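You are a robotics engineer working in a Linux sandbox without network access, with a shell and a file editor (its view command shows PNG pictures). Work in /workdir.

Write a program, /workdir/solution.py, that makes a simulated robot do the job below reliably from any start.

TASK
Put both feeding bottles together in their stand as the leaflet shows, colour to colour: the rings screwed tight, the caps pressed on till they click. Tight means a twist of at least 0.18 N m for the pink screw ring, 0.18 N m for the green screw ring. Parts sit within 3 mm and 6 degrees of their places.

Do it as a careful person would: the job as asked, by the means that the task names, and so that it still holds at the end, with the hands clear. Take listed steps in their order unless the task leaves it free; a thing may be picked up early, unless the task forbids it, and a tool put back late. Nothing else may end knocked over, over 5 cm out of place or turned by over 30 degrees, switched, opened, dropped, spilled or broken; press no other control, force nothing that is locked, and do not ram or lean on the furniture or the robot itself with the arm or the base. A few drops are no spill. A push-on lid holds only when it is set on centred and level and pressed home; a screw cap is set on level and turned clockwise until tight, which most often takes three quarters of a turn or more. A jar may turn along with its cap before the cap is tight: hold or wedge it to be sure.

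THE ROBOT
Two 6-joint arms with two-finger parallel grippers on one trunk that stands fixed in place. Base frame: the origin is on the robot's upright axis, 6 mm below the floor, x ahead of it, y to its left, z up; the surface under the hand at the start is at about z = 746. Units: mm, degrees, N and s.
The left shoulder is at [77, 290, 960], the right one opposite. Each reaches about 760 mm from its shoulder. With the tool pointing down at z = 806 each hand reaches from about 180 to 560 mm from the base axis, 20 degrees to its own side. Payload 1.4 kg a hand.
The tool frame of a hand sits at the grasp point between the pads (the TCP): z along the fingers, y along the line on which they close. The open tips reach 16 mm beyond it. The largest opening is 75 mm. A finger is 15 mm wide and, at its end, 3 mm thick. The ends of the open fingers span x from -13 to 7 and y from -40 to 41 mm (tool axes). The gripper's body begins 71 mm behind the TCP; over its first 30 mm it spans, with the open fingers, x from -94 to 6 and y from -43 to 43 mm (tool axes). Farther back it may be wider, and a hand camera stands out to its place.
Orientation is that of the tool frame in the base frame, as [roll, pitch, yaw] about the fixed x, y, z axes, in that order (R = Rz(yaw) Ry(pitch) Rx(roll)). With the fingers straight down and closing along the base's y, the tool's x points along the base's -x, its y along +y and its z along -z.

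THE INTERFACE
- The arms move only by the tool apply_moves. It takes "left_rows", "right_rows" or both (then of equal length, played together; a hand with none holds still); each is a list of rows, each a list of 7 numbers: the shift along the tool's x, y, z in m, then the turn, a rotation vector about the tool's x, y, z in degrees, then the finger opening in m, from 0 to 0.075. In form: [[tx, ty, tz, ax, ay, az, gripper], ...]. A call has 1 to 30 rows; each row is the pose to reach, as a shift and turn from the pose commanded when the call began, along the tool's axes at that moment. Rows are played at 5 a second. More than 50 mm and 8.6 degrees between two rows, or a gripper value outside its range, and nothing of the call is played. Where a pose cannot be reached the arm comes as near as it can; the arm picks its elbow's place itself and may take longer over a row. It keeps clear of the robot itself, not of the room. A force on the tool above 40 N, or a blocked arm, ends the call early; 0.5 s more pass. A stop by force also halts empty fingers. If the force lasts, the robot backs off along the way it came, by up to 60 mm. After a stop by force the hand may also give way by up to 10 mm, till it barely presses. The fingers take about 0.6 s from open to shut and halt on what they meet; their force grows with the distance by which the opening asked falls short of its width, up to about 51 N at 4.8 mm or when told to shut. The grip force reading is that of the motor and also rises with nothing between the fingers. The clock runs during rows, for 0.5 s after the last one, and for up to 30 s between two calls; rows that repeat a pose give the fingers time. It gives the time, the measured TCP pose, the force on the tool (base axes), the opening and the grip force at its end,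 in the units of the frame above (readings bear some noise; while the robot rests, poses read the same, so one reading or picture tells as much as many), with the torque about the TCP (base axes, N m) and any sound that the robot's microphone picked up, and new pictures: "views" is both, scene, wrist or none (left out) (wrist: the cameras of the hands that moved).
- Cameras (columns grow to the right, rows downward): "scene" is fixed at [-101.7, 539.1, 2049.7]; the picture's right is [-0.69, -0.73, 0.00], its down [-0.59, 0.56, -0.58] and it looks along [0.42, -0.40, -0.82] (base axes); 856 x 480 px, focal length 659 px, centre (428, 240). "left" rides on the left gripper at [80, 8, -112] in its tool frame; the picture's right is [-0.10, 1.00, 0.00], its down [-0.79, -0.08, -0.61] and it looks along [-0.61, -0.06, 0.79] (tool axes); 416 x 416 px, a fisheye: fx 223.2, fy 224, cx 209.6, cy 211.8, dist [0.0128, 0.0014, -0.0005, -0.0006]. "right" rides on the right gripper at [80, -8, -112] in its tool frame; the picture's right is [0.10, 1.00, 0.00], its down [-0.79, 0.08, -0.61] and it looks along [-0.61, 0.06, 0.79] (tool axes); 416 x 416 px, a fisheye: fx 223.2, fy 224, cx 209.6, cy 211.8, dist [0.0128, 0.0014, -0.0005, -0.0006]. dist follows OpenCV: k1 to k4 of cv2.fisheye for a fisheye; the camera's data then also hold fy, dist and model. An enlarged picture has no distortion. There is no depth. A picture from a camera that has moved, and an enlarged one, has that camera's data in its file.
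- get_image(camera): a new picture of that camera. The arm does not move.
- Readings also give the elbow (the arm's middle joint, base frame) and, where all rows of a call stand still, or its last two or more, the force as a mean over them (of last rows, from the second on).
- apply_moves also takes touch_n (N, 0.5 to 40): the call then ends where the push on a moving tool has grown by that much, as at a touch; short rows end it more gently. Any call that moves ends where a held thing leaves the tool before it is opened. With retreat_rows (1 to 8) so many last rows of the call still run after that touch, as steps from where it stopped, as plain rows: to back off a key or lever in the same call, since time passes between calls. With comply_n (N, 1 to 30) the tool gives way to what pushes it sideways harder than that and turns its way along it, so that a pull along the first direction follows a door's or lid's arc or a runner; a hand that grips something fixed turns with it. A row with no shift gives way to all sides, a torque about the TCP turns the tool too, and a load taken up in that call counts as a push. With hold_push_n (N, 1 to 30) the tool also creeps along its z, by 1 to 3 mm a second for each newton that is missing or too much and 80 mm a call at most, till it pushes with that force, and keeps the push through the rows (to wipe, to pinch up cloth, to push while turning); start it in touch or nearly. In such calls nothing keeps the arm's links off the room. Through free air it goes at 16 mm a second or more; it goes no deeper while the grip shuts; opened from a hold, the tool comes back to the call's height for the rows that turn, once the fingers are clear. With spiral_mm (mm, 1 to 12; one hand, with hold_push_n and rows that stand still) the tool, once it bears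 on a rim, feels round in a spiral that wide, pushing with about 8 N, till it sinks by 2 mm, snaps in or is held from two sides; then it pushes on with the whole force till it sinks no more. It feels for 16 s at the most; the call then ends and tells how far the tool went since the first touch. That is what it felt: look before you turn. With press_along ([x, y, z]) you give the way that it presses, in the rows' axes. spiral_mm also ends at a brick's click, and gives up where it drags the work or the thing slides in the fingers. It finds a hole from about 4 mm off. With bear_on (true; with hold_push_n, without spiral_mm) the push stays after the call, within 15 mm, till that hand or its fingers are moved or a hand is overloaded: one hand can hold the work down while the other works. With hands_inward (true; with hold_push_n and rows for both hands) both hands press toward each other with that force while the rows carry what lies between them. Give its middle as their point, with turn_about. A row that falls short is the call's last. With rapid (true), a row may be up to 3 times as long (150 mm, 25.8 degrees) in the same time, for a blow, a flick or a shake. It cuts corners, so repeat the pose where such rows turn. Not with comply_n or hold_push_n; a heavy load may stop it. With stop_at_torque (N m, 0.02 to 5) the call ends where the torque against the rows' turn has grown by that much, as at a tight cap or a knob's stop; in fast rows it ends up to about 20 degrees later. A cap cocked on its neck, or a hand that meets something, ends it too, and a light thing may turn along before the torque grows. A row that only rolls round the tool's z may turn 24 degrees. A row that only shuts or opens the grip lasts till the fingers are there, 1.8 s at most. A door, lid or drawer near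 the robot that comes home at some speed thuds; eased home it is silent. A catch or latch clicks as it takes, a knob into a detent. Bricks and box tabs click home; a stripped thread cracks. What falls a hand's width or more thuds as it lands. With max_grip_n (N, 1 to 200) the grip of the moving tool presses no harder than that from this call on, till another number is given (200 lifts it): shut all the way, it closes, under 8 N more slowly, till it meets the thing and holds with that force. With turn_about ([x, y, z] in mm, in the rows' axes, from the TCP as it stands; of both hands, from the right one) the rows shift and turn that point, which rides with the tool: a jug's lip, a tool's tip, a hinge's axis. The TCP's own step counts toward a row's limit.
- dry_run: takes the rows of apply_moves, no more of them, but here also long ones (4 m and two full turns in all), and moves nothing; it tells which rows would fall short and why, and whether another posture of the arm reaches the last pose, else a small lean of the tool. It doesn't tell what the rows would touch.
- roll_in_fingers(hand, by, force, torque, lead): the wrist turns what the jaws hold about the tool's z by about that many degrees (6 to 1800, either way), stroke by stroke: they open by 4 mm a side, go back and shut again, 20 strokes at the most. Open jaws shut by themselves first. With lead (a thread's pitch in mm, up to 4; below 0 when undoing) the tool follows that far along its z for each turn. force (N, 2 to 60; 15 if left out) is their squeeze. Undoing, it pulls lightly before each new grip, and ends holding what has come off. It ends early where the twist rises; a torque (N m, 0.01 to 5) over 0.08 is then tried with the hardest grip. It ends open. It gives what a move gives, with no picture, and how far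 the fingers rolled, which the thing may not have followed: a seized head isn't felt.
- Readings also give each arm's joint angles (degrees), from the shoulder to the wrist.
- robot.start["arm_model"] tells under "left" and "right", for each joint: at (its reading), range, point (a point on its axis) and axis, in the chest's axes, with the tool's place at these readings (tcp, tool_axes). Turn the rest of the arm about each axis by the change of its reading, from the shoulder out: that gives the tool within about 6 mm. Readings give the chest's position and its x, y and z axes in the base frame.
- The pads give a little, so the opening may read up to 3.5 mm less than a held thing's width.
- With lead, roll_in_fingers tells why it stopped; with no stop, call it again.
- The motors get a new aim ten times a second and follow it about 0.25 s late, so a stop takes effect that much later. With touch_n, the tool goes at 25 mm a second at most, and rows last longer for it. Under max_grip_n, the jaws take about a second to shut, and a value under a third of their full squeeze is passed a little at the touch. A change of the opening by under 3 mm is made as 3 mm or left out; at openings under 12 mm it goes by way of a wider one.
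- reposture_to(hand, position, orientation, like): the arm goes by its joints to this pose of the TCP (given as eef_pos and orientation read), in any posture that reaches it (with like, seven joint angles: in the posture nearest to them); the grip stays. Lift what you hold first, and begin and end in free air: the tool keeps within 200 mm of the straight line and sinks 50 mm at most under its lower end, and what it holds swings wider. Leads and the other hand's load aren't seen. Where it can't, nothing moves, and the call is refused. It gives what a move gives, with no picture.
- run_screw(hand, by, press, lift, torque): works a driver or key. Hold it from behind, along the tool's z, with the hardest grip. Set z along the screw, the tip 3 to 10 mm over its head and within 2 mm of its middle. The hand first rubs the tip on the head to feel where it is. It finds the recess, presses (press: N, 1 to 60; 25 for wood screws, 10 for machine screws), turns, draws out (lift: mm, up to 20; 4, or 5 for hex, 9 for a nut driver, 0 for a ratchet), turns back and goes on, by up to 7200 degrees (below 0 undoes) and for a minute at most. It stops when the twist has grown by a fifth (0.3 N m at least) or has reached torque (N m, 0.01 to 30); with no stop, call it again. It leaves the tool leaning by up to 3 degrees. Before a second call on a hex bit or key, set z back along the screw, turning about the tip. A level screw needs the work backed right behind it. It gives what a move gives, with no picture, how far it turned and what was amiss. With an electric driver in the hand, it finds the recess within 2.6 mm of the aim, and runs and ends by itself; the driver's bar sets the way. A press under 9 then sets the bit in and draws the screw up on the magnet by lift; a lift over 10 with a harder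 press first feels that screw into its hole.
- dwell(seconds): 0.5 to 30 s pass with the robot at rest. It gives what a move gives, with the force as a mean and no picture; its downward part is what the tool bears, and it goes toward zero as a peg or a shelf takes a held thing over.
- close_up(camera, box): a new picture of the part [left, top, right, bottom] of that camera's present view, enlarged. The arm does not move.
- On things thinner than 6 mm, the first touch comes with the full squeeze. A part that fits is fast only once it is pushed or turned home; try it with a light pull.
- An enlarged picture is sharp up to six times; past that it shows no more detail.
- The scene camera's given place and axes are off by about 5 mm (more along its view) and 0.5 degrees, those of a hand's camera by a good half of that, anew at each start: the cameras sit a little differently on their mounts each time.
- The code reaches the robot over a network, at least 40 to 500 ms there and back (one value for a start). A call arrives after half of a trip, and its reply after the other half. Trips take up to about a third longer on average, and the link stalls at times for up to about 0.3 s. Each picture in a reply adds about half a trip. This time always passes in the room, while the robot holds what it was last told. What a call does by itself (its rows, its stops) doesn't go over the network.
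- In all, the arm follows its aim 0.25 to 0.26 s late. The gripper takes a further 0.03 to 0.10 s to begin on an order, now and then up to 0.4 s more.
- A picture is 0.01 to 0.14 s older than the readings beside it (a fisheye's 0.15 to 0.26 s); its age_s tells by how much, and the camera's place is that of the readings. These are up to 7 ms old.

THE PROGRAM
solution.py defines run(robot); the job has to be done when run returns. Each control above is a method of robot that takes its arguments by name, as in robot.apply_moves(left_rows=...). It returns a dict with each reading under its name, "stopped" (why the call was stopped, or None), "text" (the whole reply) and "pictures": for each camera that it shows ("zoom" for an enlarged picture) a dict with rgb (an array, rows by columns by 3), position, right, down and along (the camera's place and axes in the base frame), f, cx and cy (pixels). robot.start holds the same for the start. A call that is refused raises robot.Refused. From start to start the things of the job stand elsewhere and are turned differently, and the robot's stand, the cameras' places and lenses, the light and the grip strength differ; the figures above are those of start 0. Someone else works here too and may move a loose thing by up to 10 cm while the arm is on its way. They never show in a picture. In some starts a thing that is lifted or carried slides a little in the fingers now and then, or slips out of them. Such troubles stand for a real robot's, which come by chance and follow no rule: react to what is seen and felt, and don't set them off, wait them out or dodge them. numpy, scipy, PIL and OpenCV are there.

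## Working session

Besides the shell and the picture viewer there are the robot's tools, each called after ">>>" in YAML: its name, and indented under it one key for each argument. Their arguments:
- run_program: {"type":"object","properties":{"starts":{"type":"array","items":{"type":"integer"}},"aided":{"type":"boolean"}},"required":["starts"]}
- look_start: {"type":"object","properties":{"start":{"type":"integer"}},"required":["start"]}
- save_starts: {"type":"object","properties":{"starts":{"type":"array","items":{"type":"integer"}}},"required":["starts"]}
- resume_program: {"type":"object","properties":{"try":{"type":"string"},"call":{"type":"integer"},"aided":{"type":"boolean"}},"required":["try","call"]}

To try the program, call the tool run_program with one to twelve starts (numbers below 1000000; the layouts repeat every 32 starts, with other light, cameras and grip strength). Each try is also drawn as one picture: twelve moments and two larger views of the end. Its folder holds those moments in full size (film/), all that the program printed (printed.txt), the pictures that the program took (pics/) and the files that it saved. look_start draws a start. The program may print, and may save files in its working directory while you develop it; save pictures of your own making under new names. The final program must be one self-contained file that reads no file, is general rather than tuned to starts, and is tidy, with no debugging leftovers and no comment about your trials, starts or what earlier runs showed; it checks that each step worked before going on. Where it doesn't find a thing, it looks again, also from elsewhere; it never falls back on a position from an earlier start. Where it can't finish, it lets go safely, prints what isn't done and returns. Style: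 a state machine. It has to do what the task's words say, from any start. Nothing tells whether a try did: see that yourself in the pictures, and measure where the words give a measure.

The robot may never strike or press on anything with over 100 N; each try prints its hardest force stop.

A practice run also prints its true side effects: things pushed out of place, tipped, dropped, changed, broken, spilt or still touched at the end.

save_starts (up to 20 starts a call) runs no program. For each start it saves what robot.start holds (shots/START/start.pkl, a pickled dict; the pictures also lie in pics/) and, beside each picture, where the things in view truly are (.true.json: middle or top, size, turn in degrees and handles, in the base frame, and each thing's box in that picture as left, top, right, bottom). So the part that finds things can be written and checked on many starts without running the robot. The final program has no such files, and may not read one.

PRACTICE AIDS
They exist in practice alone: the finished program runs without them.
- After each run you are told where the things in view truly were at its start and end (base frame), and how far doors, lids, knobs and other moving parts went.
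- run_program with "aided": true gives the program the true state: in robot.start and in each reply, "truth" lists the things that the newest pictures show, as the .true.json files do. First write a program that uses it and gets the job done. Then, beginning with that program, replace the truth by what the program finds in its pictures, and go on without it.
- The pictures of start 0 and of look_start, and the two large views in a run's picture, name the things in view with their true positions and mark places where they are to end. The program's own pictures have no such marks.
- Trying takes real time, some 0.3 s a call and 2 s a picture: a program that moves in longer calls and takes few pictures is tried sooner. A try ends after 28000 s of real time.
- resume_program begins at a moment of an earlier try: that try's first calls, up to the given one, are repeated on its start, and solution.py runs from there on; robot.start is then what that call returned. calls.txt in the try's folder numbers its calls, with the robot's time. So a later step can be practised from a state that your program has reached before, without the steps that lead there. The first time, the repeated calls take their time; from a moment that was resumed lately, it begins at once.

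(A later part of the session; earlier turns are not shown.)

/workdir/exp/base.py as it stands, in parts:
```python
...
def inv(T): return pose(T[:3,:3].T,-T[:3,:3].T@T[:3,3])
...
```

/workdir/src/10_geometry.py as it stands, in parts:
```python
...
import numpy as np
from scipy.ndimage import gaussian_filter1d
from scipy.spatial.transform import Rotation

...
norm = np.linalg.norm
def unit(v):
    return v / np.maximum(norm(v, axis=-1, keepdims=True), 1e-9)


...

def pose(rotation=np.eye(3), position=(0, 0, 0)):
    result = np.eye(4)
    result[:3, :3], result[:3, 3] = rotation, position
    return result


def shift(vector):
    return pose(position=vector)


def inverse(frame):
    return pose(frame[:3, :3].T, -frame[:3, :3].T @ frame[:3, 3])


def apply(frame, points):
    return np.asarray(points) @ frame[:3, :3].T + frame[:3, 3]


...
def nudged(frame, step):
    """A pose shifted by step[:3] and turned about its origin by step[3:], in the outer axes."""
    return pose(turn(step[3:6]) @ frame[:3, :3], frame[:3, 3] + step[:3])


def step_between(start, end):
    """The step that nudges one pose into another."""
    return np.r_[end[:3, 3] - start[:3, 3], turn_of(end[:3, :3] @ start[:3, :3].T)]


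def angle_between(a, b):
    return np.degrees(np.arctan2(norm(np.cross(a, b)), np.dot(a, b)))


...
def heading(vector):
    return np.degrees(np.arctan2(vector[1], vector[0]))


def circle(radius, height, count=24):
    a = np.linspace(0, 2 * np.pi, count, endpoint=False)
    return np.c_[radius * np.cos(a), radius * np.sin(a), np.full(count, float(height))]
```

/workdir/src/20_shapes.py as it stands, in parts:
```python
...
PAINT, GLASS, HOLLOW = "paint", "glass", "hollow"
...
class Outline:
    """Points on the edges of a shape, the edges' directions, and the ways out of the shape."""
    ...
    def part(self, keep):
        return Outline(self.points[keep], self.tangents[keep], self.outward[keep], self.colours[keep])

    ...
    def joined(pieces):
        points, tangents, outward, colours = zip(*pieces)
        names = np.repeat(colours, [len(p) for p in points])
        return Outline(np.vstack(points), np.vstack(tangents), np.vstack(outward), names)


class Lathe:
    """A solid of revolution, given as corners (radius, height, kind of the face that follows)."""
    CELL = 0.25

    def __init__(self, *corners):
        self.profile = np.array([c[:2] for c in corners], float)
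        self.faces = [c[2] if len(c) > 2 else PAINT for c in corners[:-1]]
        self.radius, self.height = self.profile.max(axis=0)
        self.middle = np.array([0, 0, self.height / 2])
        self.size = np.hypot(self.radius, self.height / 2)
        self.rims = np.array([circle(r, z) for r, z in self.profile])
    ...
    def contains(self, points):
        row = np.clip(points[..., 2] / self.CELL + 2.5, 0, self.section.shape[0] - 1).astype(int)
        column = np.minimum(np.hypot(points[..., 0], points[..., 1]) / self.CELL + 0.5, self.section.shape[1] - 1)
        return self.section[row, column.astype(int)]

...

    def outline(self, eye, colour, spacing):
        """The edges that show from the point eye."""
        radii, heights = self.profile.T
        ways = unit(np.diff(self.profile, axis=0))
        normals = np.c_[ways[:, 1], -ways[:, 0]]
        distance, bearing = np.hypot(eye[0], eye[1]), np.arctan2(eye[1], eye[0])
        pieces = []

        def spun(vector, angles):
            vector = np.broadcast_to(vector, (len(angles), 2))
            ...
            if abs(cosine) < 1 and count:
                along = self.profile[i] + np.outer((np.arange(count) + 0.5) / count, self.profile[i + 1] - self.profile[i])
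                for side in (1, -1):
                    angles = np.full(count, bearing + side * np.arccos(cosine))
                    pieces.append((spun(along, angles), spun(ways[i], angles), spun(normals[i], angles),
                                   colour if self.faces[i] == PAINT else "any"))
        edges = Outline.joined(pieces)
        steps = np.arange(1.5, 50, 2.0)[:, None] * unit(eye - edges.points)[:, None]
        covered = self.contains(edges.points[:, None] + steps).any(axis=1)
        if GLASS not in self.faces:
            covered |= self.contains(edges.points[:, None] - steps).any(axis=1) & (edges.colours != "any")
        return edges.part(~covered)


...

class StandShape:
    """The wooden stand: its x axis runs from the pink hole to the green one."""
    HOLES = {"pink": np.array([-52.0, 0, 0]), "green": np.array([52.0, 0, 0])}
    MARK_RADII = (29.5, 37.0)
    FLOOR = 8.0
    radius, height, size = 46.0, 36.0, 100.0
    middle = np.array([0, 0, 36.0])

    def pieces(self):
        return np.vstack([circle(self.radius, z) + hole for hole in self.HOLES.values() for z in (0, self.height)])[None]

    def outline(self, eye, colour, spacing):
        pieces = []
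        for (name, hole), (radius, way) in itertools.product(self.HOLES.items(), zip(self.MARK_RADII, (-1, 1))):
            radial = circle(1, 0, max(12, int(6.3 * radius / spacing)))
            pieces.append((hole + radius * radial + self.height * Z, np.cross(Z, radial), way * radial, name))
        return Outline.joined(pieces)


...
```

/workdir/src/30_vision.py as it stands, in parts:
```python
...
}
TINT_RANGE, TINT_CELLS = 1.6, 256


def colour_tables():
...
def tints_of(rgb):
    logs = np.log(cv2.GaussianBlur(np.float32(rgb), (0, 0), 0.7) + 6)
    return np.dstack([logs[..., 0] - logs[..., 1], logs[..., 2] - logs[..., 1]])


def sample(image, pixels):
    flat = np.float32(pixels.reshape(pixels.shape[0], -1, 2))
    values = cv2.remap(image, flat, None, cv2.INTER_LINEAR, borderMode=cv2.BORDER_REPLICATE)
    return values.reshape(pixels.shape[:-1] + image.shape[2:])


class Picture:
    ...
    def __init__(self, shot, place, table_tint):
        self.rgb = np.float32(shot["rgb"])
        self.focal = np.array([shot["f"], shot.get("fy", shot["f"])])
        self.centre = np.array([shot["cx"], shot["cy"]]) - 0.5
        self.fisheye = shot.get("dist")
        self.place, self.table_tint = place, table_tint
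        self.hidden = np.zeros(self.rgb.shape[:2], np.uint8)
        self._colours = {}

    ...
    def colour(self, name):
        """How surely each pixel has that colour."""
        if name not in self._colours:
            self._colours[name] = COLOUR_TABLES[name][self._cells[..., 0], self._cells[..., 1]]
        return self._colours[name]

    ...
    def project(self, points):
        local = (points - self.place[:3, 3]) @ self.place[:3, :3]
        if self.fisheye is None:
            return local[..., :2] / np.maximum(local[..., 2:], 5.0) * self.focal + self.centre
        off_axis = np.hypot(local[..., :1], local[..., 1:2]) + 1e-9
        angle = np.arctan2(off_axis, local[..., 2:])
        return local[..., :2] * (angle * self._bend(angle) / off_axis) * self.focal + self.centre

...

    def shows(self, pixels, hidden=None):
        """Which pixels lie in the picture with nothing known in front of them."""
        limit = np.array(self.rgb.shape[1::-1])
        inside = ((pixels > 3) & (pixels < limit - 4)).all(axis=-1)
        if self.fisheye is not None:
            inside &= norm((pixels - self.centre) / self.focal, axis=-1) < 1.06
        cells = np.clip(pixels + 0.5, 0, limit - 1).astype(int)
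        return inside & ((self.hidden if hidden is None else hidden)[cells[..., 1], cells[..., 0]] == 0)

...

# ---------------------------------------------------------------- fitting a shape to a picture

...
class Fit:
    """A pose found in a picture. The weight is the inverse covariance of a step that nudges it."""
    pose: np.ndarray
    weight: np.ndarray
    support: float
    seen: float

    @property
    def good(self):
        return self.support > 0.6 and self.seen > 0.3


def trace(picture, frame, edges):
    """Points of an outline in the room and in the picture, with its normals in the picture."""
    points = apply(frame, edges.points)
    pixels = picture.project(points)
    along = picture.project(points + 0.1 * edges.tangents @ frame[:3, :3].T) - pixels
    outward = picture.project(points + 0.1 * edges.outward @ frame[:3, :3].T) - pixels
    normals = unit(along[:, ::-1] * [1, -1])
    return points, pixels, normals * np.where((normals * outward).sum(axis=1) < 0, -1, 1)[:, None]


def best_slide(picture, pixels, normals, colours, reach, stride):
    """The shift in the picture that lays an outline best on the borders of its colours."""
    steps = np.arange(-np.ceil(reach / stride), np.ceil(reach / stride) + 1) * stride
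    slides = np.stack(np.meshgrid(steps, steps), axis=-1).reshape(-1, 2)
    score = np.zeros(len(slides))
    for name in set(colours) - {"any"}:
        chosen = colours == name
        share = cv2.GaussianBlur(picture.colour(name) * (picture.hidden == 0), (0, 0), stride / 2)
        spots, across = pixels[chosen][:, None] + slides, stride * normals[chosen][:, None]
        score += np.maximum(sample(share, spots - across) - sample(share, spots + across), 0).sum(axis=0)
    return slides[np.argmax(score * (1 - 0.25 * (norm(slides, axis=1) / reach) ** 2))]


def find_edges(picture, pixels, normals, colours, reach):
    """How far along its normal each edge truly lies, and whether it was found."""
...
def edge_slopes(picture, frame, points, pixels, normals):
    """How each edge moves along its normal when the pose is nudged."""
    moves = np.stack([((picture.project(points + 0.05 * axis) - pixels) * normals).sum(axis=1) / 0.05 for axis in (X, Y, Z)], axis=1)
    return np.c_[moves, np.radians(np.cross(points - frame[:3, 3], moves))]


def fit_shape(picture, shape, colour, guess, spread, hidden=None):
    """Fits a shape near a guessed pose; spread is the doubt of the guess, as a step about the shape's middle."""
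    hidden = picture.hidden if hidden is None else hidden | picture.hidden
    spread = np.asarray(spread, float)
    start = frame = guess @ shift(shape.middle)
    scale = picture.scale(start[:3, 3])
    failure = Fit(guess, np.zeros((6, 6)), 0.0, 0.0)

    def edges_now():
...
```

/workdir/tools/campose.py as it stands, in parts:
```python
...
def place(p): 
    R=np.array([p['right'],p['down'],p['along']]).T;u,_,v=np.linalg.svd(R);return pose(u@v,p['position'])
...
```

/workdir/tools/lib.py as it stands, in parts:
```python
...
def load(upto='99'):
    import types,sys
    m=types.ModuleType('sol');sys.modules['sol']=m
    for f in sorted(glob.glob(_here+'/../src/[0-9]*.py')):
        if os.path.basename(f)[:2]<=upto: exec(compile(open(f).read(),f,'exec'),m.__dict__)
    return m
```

View /workdir/view/a.png

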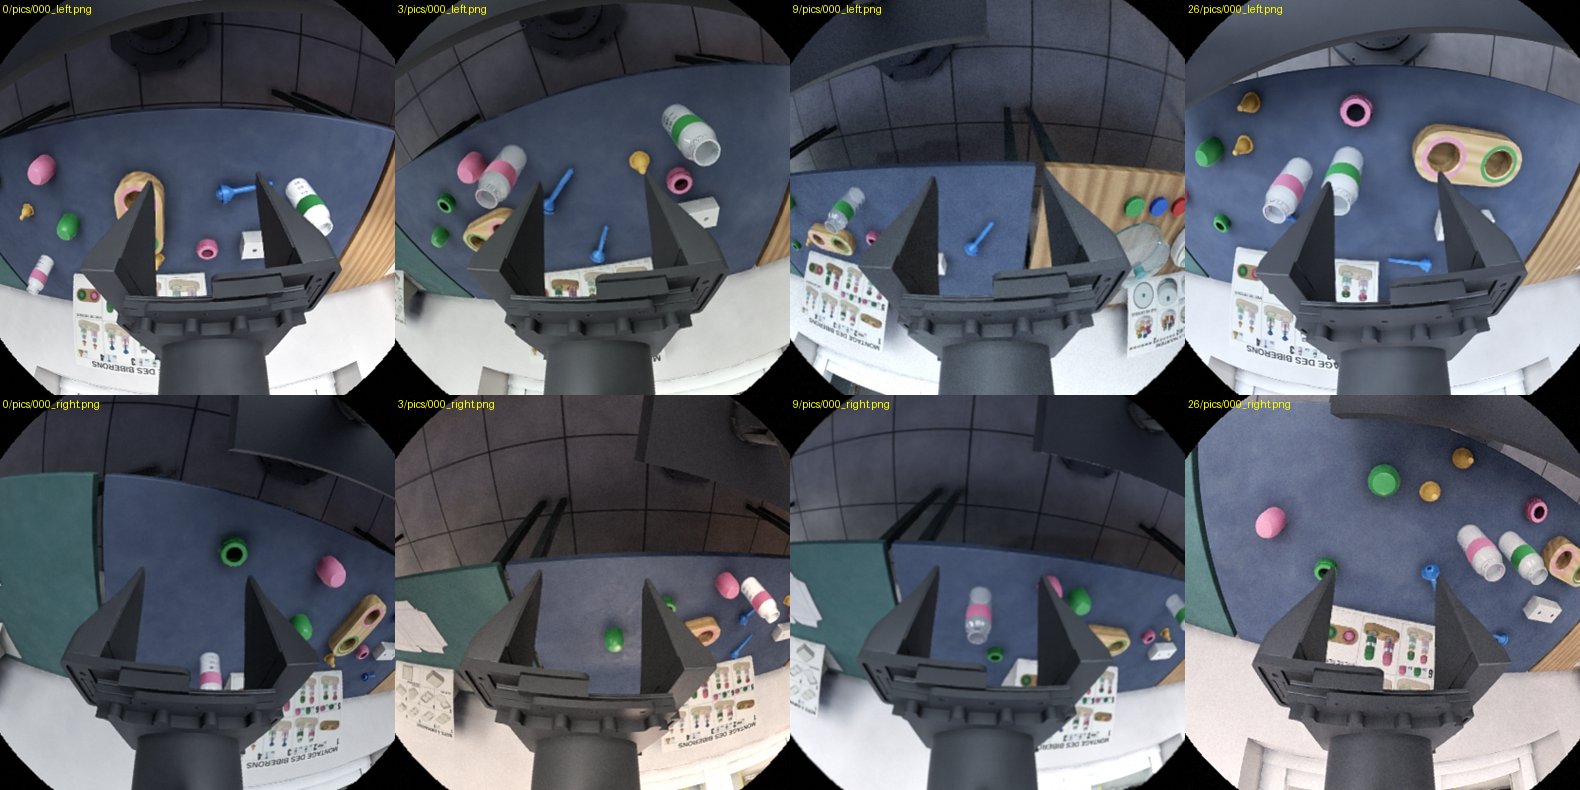

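```bash
cd /workdir && python3 - <<'E'
s=open('src/10_geometry.py').read()
s=s.replace("from scipy.ndimage import gaussian_filter1d\n","from scipy.ndimage import distance_transform_edt, gaussian_filter1d\nfrom scipy.spatial import ConvexHull\n")
s=s.replace('''def pose(rotation=np.eye(3), position=(0, 0, 0)):
    result = np.eye(4)
    result[:3, :3], result[:3, 3] = rotation, position
    return result
''','''def pose(rotation=np.eye(3), position=(0, 0, 0)):
    """A pose as a 4 by 4 matrix, or many of them."""
    result = np.zeros(np.broadcast_shapes(np.shape(rotation)[:-2], np.shape(position)[:-1]) + (4, 4))
    result[..., :3, :3], result[..., :3, 3], result[..., 3, 3] = rotation, position, 1
    return result


def spin(axis, angles):
    """The pose turned about an axis by an angle, or by each of many angles."""
    radians, cross = np.radians(angles)[..., None, None], np.cross(np.eye(3), axis)
    return pose(np.eye(3) + np.sin(radians) * cross + (1 - np.cos(radians)) * (cross @ cross))
''')
s=s.replace('''    return np.asarray(points) @ frame[:3, :3].T + frame[:3, 3]
''','''    """Points given in a frame, or in each of many frames, seen from outside."""
    origin = frame[:3, 3] if frame.ndim == 2 else frame[..., None, :3, 3]
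    return np.asarray(points) @ np.swapaxes(frame[..., :3, :3], -1, -2) + origin
''')
s=s.replace('''def angle_between(a, b):''','''def lever(offset):
    """Changes a step about one point into the same step about a point at that offset."""
    result = np.eye(6)
    result[:3, 3:] = np.radians(np.cross(np.eye(3), offset).T)
    return result


def doubt_of(*deviations):
    """The covariance of independent errors."""
    return np.diag(np.square(np.hstack(deviations), dtype=float))


def angle_between(a, b):''')
s=s.replace("np.arctan2(vector[1], vector[0])","np.arctan2(vector[..., 1], vector[..., 0])")
open('src/10_geometry.py','w').write(s)

s=open('src/20_shapes.py').read()
a=s.index("    CELL = 0.25");b=s.index("    def outline(self, eye, colour, spacing):\n        \"\"\"The edges that show")
s=s[:a]+'''    CELL, BORDER = 0.25, 20

    def __init__(self, *corners, rests):
        self.profile = np.array([c[:2] for c in corners], float)
        self.faces = [c[2] if len(c) > 2 else PAINT for c in corners[:-1]]
        self.rests = rests
        self.radius, self.height = self.profile.max(axis=0)
        self.middle = np.array([0, 0, self.height / 2])
        self.size = np.hypot(self.radius, self.height / 2)
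        rims = np.array([circle(r, z, 16) for r, z in self.profile])
        self.corners = rims.reshape(-1, 3)
        self.pieces = np.concatenate([rims[:-1], rims[1:]], axis=1)
        self.painted = self.pieces[np.array(self.faces) == PAINT]
        cells = np.int32(np.round((self.profile + [0, self.BORDER]) / self.CELL))
        section = cv2.fillPoly(np.zeros(cells.max(axis=0)[::-1] + int(self.BORDER / self.CELL), np.uint8), [cells], 1)
        self.distances = np.float32(self.CELL * (distance_transform_edt(1 - section) - distance_transform_edt(section)))

    def distance(self, points):
        """How far points lie outside the solid; below zero inside it."""
        spots = np.stack([points[..., 2] + self.BORDER, np.hypot(points[..., 0], points[..., 1])]) / self.CELL + 0.5
        row, column = (np.clip(spot, 0, count - 1) for spot, count in zip(spots, self.distances.shape))
        near = self.distances[row.astype(int), column.astype(int)]
        return np.copysign(np.hypot(near, self.CELL * np.hypot(spots[0] - row, spots[1] - column)), near)

    def radius_at(self, height):
        inside = self.distances[int(round((height + self.BORDER) / self.CELL))] < 0
        return self.CELL * np.flatnonzero(inside).max()

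    @cached_property
    def skin(self):
        """Points spread over the surface."""
        heights = np.linspace(0.5, self.height - 0.5, int(self.height / 11) + 2)
        return np.vstack([circle(self.radius_at(z), z, int(self.radius_at(z) / 4) + 2) for z in heights])

'''+s[b:]
s=s.replace("self.contains(edges.points[:, None] + steps).any(axis=1)","self.distance(edges.points[:, None] + steps).min(axis=1) < -0.4")
s=s.replace("self.contains(edges.points[:, None] - steps).any(axis=1) &","(self.distance(edges.points[:, None] - steps).min(axis=1) < -0.4) &")
a=s.index("class StandShape:")
s=s[:a]+'''class Convex:
    """The convex solid round some corners."""
    rests = (0,)

    def __init__(self, corners):
        self.corners = np.array(corners, float)
        self.hull = ConvexHull(self.corners)
        self.planes = np.unique(np.round(self.hull.equations, 4), axis=0)
        self.middle = (self.corners.min(axis=0) + self.corners.max(axis=0)) / 2
        self.size = norm(self.corners - self.middle, axis=1).max()
        self.pieces = self.painted = self.corners[None]

    def distance(self, points):
        return (points @ self.planes[:, :3].T + self.planes[:, 3]).max(axis=-1)

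    def border(self, eye):
        """The ends of the edges that bound the solid as seen from the point eye."""
        facing = self.hull.equations @ np.r_[eye, 1] > 0
        return [self.corners[np.delete(self.hull.simplices[i], k)]
                for i in np.flatnonzero(facing) for k in range(3) if not facing[self.hull.neighbors[i, k]]]

    def outline(self, eye, colour, spacing):
        border, pieces = self.border(eye), []
        for start, end in border:
            count = int(norm(end - start) / spacing) + 1
            points = start + np.outer((np.arange(count) + 0.5) / count, end - start)
            pieces.append((points, np.tile(unit(end - start), (count, 1)), unit(points - np.mean(border, axis=(0, 1))), colour))
        return Outline.joined(pieces)


class LeafletShape(Convex):
    """A board that leans back along its x axis. Only its lower part shows against the table."""
    HALF_WIDTH, DEPTH, TOP = 210, 193, np.array([142, 0, 265])

    def __init__(self):
        super().__init__([point + side * self.HALF_WIDTH * Y for point in (0 * X, self.DEPTH * X, self.TOP) for side in (1, -1)])

    def border(self, eye):
        left, right = self.HALF_WIDTH * Y, -self.HALF_WIDTH * Y
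        return [(left, right), (left, left + 0.4 * self.TOP), (right, right + 0.4 * self.TOP)]


class StandShape(Convex):
    """The wooden stand: its x axis runs from the pink hole to the green one."""
    HOLES = {"pink": -52 * X, "green": 52 * X}
    MARK_RADII = (29.5, 37.0)
    RADIUS, HEIGHT = 47.0, 36.0

    def __init__(self):
        super().__init__(np.vstack([circle(self.RADIUS, z, 16) + hole for hole in self.HOLES.values() for z in (0, self.HEIGHT)]))

    def outline(self, eye, colour, spacing):
        pieces = []
        for (name, hole), (radius, way) in itertools.product(self.HOLES.items(), zip(self.MARK_RADII, (-1, 1))):
            radial = circle(1, 0, max(12, int(6.3 * radius / spacing)))
            pieces.append((hole + radius * radial + self.HEIGHT * Z, np.cross(Z, radial), way * radial, name))
        return Outline.joined(pieces)


def box(*spans):
    return Convex(list(itertools.product(*spans)))


# The rests are the tilts of a part's axis at which it can stand or lie on the table.
SHAPES = {
    "stand": StandShape(),
    "leaflet": LeafletShape(),
    "block": box((-60, 60), (-28, 28), (0, 36)),
    "bottle": Lathe((0, 0, GLASS), (23.5, 0, GLASS), (26, 2.5, GLASS), (26.15, 60, PAINT), (26.15, 92, GLASS),
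                    (26, 98, GLASS), (23.7, 104, GLASS), (17.5, 111, GLASS), (18, 114, GLASS), (18, 126, GLASS),
                    (15.8, 126, HOLLOW), (15.8, 110, HOLLOW), (0, 110), rests=(0, 90, 180)),
    "tube": Lathe((0, 0), (3.8, 0), (5, 2), (5, 80), (14.6, 92), (15, 98), (18, 98), (18, 104), (9.5, 104),
                  (9.2, 108.7), (7.6, 112), (0, 112), rests=(82.3,)),
    "teat": Lathe((0, 0), (18, 0), (18, 2.6), (13.7, 2.6), (13.2, 13.5), (12.6, 15.5), (10.5, 20.9), (5.9, 26.7),
                  (5.5, 30.6), (6, 34.9), (4.5, 38.8), (0, 40), rests=(0, 110.4)),
    "ring": Lathe((19, 20.5, HOLLOW), (19, 0), (24.4, 0), (24.4, 16.2), (22, 16.2), (22, 21.8), (20.8, 23.5),
                  (14, 23.5, HOLLOW), (14, 20.5, HOLLOW), (19, 20.5), rests=(0, 90, 180)),
    "cap": Lathe((0, 0), (25, 0), (25, 28.4), (22.6, 40.3), (17.2, 48.9), (0, 50), rests=(0, 90, 101.4, 180)),
}


def resting(shape, tilt, bearing):
    """The pose of a shape that rests on the plane z = 0 with its middle over the origin."""
    frame = spin(Z, bearing) @ spin(Y, tilt)
    return shift(-np.r_[apply(frame, shape.middle)[:2], apply(frame, shape.corners)[:, 2].min()]) @ frame


'''
open('src/20_shapes.py','w').write(s)

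s=open('src/30_vision.py').read()
s=s.replace('''def sample(image, pixels):''','''def table_tint_of(rgb):
    """The tint of the blue table top, which carries a camera's colour cast."""
    tints = tints_of(rgb)[rgb[..., 1] > 25]
    counts, *bins = np.histogram2d(*tints.T, bins=40, range=[(-0.6, 0.2), (0, 0.8)])
    red, blue = np.meshgrid(bins[0][1:] - 0.01, bins[1][1:] - 0.01, indexing="ij")
    best = np.argmax(cv2.GaussianBlur(counts, (0, 0), 1) * (blue - red > 0.42))
    tint = np.array([red.flat[best], blue.flat[best]])
    for _ in range(5):
        tint = np.median(np.vstack([tint, tints[norm(tints - tint, axis=1) < 0.06]]), axis=0)
    return tint


def sample(image, pixels):''')
s=s.replace('''        self.hidden = np.zeros(self.rgb.shape[:2], np.uint8)
''','')
a=s.index("    def shows(self");b=s.index("# ---------------------------------------------------------------- fitting")
s=s[:a]+'''    def shows(self, pixels):
        """Which pixels lie in the picture."""
        inside = ((pixels > 3) & (pixels < np.array(self.rgb.shape[1::-1]) - 4)).all(axis=-1)
        if self.fisheye is not None:
            inside &= norm((pixels - self.centre) / self.focal, axis=-1) < 1.06
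        return inside

    def cover(self, pieces):
        """A mask of the pixels that these convex pieces cover."""
        mask = np.zeros(self.rgb.shape[:2], np.uint8)
        if ((pieces - self.place[:3, 3]) @ self.place[:3, 2]).min() > 5:
            for piece in np.int32(np.clip(self.project(pieces), -8000, 8000) * 4):
                cv2.fillConvexPoly(mask, cv2.convexHull(piece), 1, shift=2)
        return mask


'''+s[b:]
a=s.index("    pose: np.ndarray\n    weight");b=s.index("def trace(")
s=s[:a]+'''    pose: np.ndarray
    weight: np.ndarray
    support: float = 0.0
    detail: float = 0.0
    seen: float = 0.0

    @property
    def good(self):
        return self.support > 0.62 and self.seen > 0.15

    @property
    def merit(self):
        return (0.8 * self.support + 0.2 * self.detail) * min(1, self.seen + 0.3)


'''+s[b:]
s=s.replace('''"""A pose found in a picture. The weight is the inverse covariance of a step that nudges it."""''','''"""A pose found in a picture.

    The weight is the inverse covariance of a step that nudges it. Of the coloured outline, the share
    seen was in view and the share support was found; detail also counts the edges without a colour.
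    """''')
s=s.replace("picture.colour(name) * (picture.hidden == 0)","picture.colour(name)")
a=s.index("def fit_shape(")
s=s[:a]+'''def fit_shape(picture, shape, colour, guess, doubt, hidden):
    """Fits a shape near a guessed pose with that covariance. hidden(points) tells which points can't be seen."""
    middle = apply(guess, shape.middle)
    scale = picture.scale(middle)

    def visible_edges(frame):
        edges = shape.outline(apply(inverse(frame), picture.place[:3, 3]), colour, max(1.0, 2.0 / scale))
        points = apply(frame, edges.points)
        shown = picture.shows(picture.project(points)) & ~hidden(points)
        return edges.part(shown), (shown & (edges.colours != "any")).sum() / max((edges.colours != "any").sum(), 1)

    frame = guess
    edges, seen = visible_edges(frame)
    if len(edges.points) < 10:
        return Fit(guess, np.zeros((6, 6)))
    few = edges.part(slice(None, None, len(edges.points) // 80 + 1))
    points, pixels, normals = trace(picture, frame, few)
    slopes = edge_slopes(picture, frame, points, pixels, normals)
    reach = 2.8 * np.sqrt((slopes @ doubt * slopes).sum(axis=1).max())
    stride = max(2.0, 2.5 * scale, reach / 16)
    if reach > 3 * stride:
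        slide = best_slide(picture, pixels, normals, few.colours, reach, stride)
        moves = (picture.project(middle + np.eye(3)) - picture.project(middle)).T @ lever(middle - guess[:3, 3])[:3]
        frame = nudged(guess, doubt @ moves.T @ np.linalg.solve(moves @ doubt @ moves.T + np.eye(2), slide))
        reach = 3 * stride
    reaches = [3.0, 3.0, 3.0]
    while reaches[0] < 0.8 * reach:
        reaches.insert(0, reaches[0] * 1.6)
    prior = np.diag(1 / np.r_[np.ones(6), 0.15, 0.4] ** 2)
    prior[:6, :6] = np.linalg.inv(doubt)
    for count, reach in enumerate(reaches):
        if count == len(reaches) - 2:
            edges, seen = visible_edges(frame)
        plain = edges.colours == "any"
        if (~plain).sum() < 10:
            return Fit(guess, np.zeros((6, 6)))
        points, pixels, normals = trace(picture, frame, edges)
        offsets, found = find_edges(picture, pixels, normals, edges.colours, reach)
        slopes = np.c_[edge_slopes(picture, frame, points, pixels, normals), ~plain, plain]
        noise = max(reach / 3 - 0.5, 0.5) * np.sqrt(max(1, len(pixels) / 80)) * np.where(plain, 2, 1)
        step = np.zeros(8)
        for tolerance in (reach / 2, reach / 4, reach / 5):
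            weights = found / (1 + ((offsets - slopes @ step) / tolerance) ** 2) ** 2 / noise ** 2
            weight = slopes.T @ (weights[:, None] * slopes)
            step = np.linalg.solve(weight + prior, slopes.T @ (weights * offsets) + prior @ np.r_[step_between(frame, guess), 0, 0])
        frame = nudged(frame, step)
    agree = found & (abs(offsets - slopes @ step) < max(0.9, 0.45 * scale))
    weight = weight[:6, :6] - weight[:6, 6:] @ np.linalg.solve((weight + prior)[6:, 6:], weight[6:, :6])
    TRACES.append((picture, pixels, agree))  # DEBUG
    return Fit(frame, weight, float(agree[~plain].mean()), float(agree.mean()), float(seen))


'''
s=s.replace("TINT_RANGE, TINT_CELLS = 1.6, 256\n","TINT_RANGE, TINT_CELLS = 1.6, 256\nimport collections; TRACES = collections.deque(maxlen=1)  # DEBUG\n")
open('src/30_vision.py','w').write(s)
E
cat > /tmp/t.py <<'E'
import sys;sys.path.insert(0,'tools')
from campose import *
for s in range(32):
    st=pickle.load(open(f'shots/{s}/start.pkl','rb'))
    print(s,*[(np.round(table_tint_of(r:=st['pictures'][h]['rgb']),2).tolist(),round(float(norm(table_tint_of(r)-tint(r))),2)) for h in ('left','right')],end=' | ' if s%2==0 else '\n')
E
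python3 /tmp/t.py
```

```text
0 ([-0.14, 0.25], 0.0) ([-0.16, 0.26], 0.0) | 1 ([-0.19, 0.25], 0.0) ([-0.18, 0.26], 0.0)
2 ([-0.17, 0.24], 0.0) ([-0.18, 0.25], 0.0) | 3 ([-0.14, 0.21], 0.0) ([-0.38, 0.38], 0.43)
4 ([-0.16, 0.28], 0.0) ([-0.15, 0.27], 0.0) | 5 ([-0.18, 0.26], 0.0) ([-0.15, 0.21], 0.0)
6 ([-0.18, 0.24], 0.0) ([-0.13, 0.21], 0.0) | 7 ([-0.18, 0.26], 0.0) ([-0.19, 0.26], 0.0)
8 ([-0.18, 0.25], 0.0) ([-0.12, 0.21], 0.0) | 9 ([-0.2, 0.28], 0.16) ([-0.17, 0.28], 0.0)
10 ([-0.32, 0.45], 0.35) ([-0.15, 0.22], 0.09) | 11 ([-0.21, 0.28], 0.0) ([-0.13, 0.21], 0.0)
12 ([-0.16, 0.24], 0.0) ([-0.15, 0.23], 0.0) | 13 ([-0.18, 0.25], 0.0) ([-0.19, 0.25], 0.0)
14 ([-0.14, 0.21], 0.0) ([-0.22, 0.27], 0.0) | 15 ([-0.16, 0.21], 0.0) ([-0.15, 0.23], 0.0)
16 ([-0.18, 0.27], 0.0) ([-0.14, 0.22], 0.0) | 17 ([-0.13, 0.27], 0.0) ([-0.12, 0.22], 0.0)
18 ([-0.17, 0.24], 0.0) ([-0.16, 0.24], 0.0) | 19 ([-0.13, 0.2], 0.0) ([-0.11, 0.19], 0.0)
20 ([-0.55, 0.55], 0.56) ([-0.14, 0.2], 0.0) | 21 ([-0.17, 0.26], 0.0) ([-0.17, 0.24], 0.0)
22 ([-0.19, 0.25], 0.0) ([-0.17, 0.24], 0.0) | 23 ([-0.13, 0.2], 0.0) ([-0.13, 0.2], 0.0)
24 ([-0.14, 0.25], 0.0) ([-0.15, 0.27], 0.0) | 25 ([-0.13, 0.2], 0.0) ([-0.1, 0.21], 0.0)
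26 ([-0.17, 0.28], 0.0) ([-0.09, 0.22], 0.0) | 27 ([-0.19, 0.26], 0.0) ([-0.14, 0.22], 0.0)
28 ([-0.14, 0.24], 0.0) ([-0.14, 0.25], 0.0) | 29 ([-0.16, 0.2], 0.0) ([-0.1, 0.16], 0.01)
30 ([-0.16, 0.25], 0.0) ([-0.15, 0.23], 0.0) | 31 ([-0.19, 0.26], 0.0) ([-0.15, 0.23], 0.0)
```

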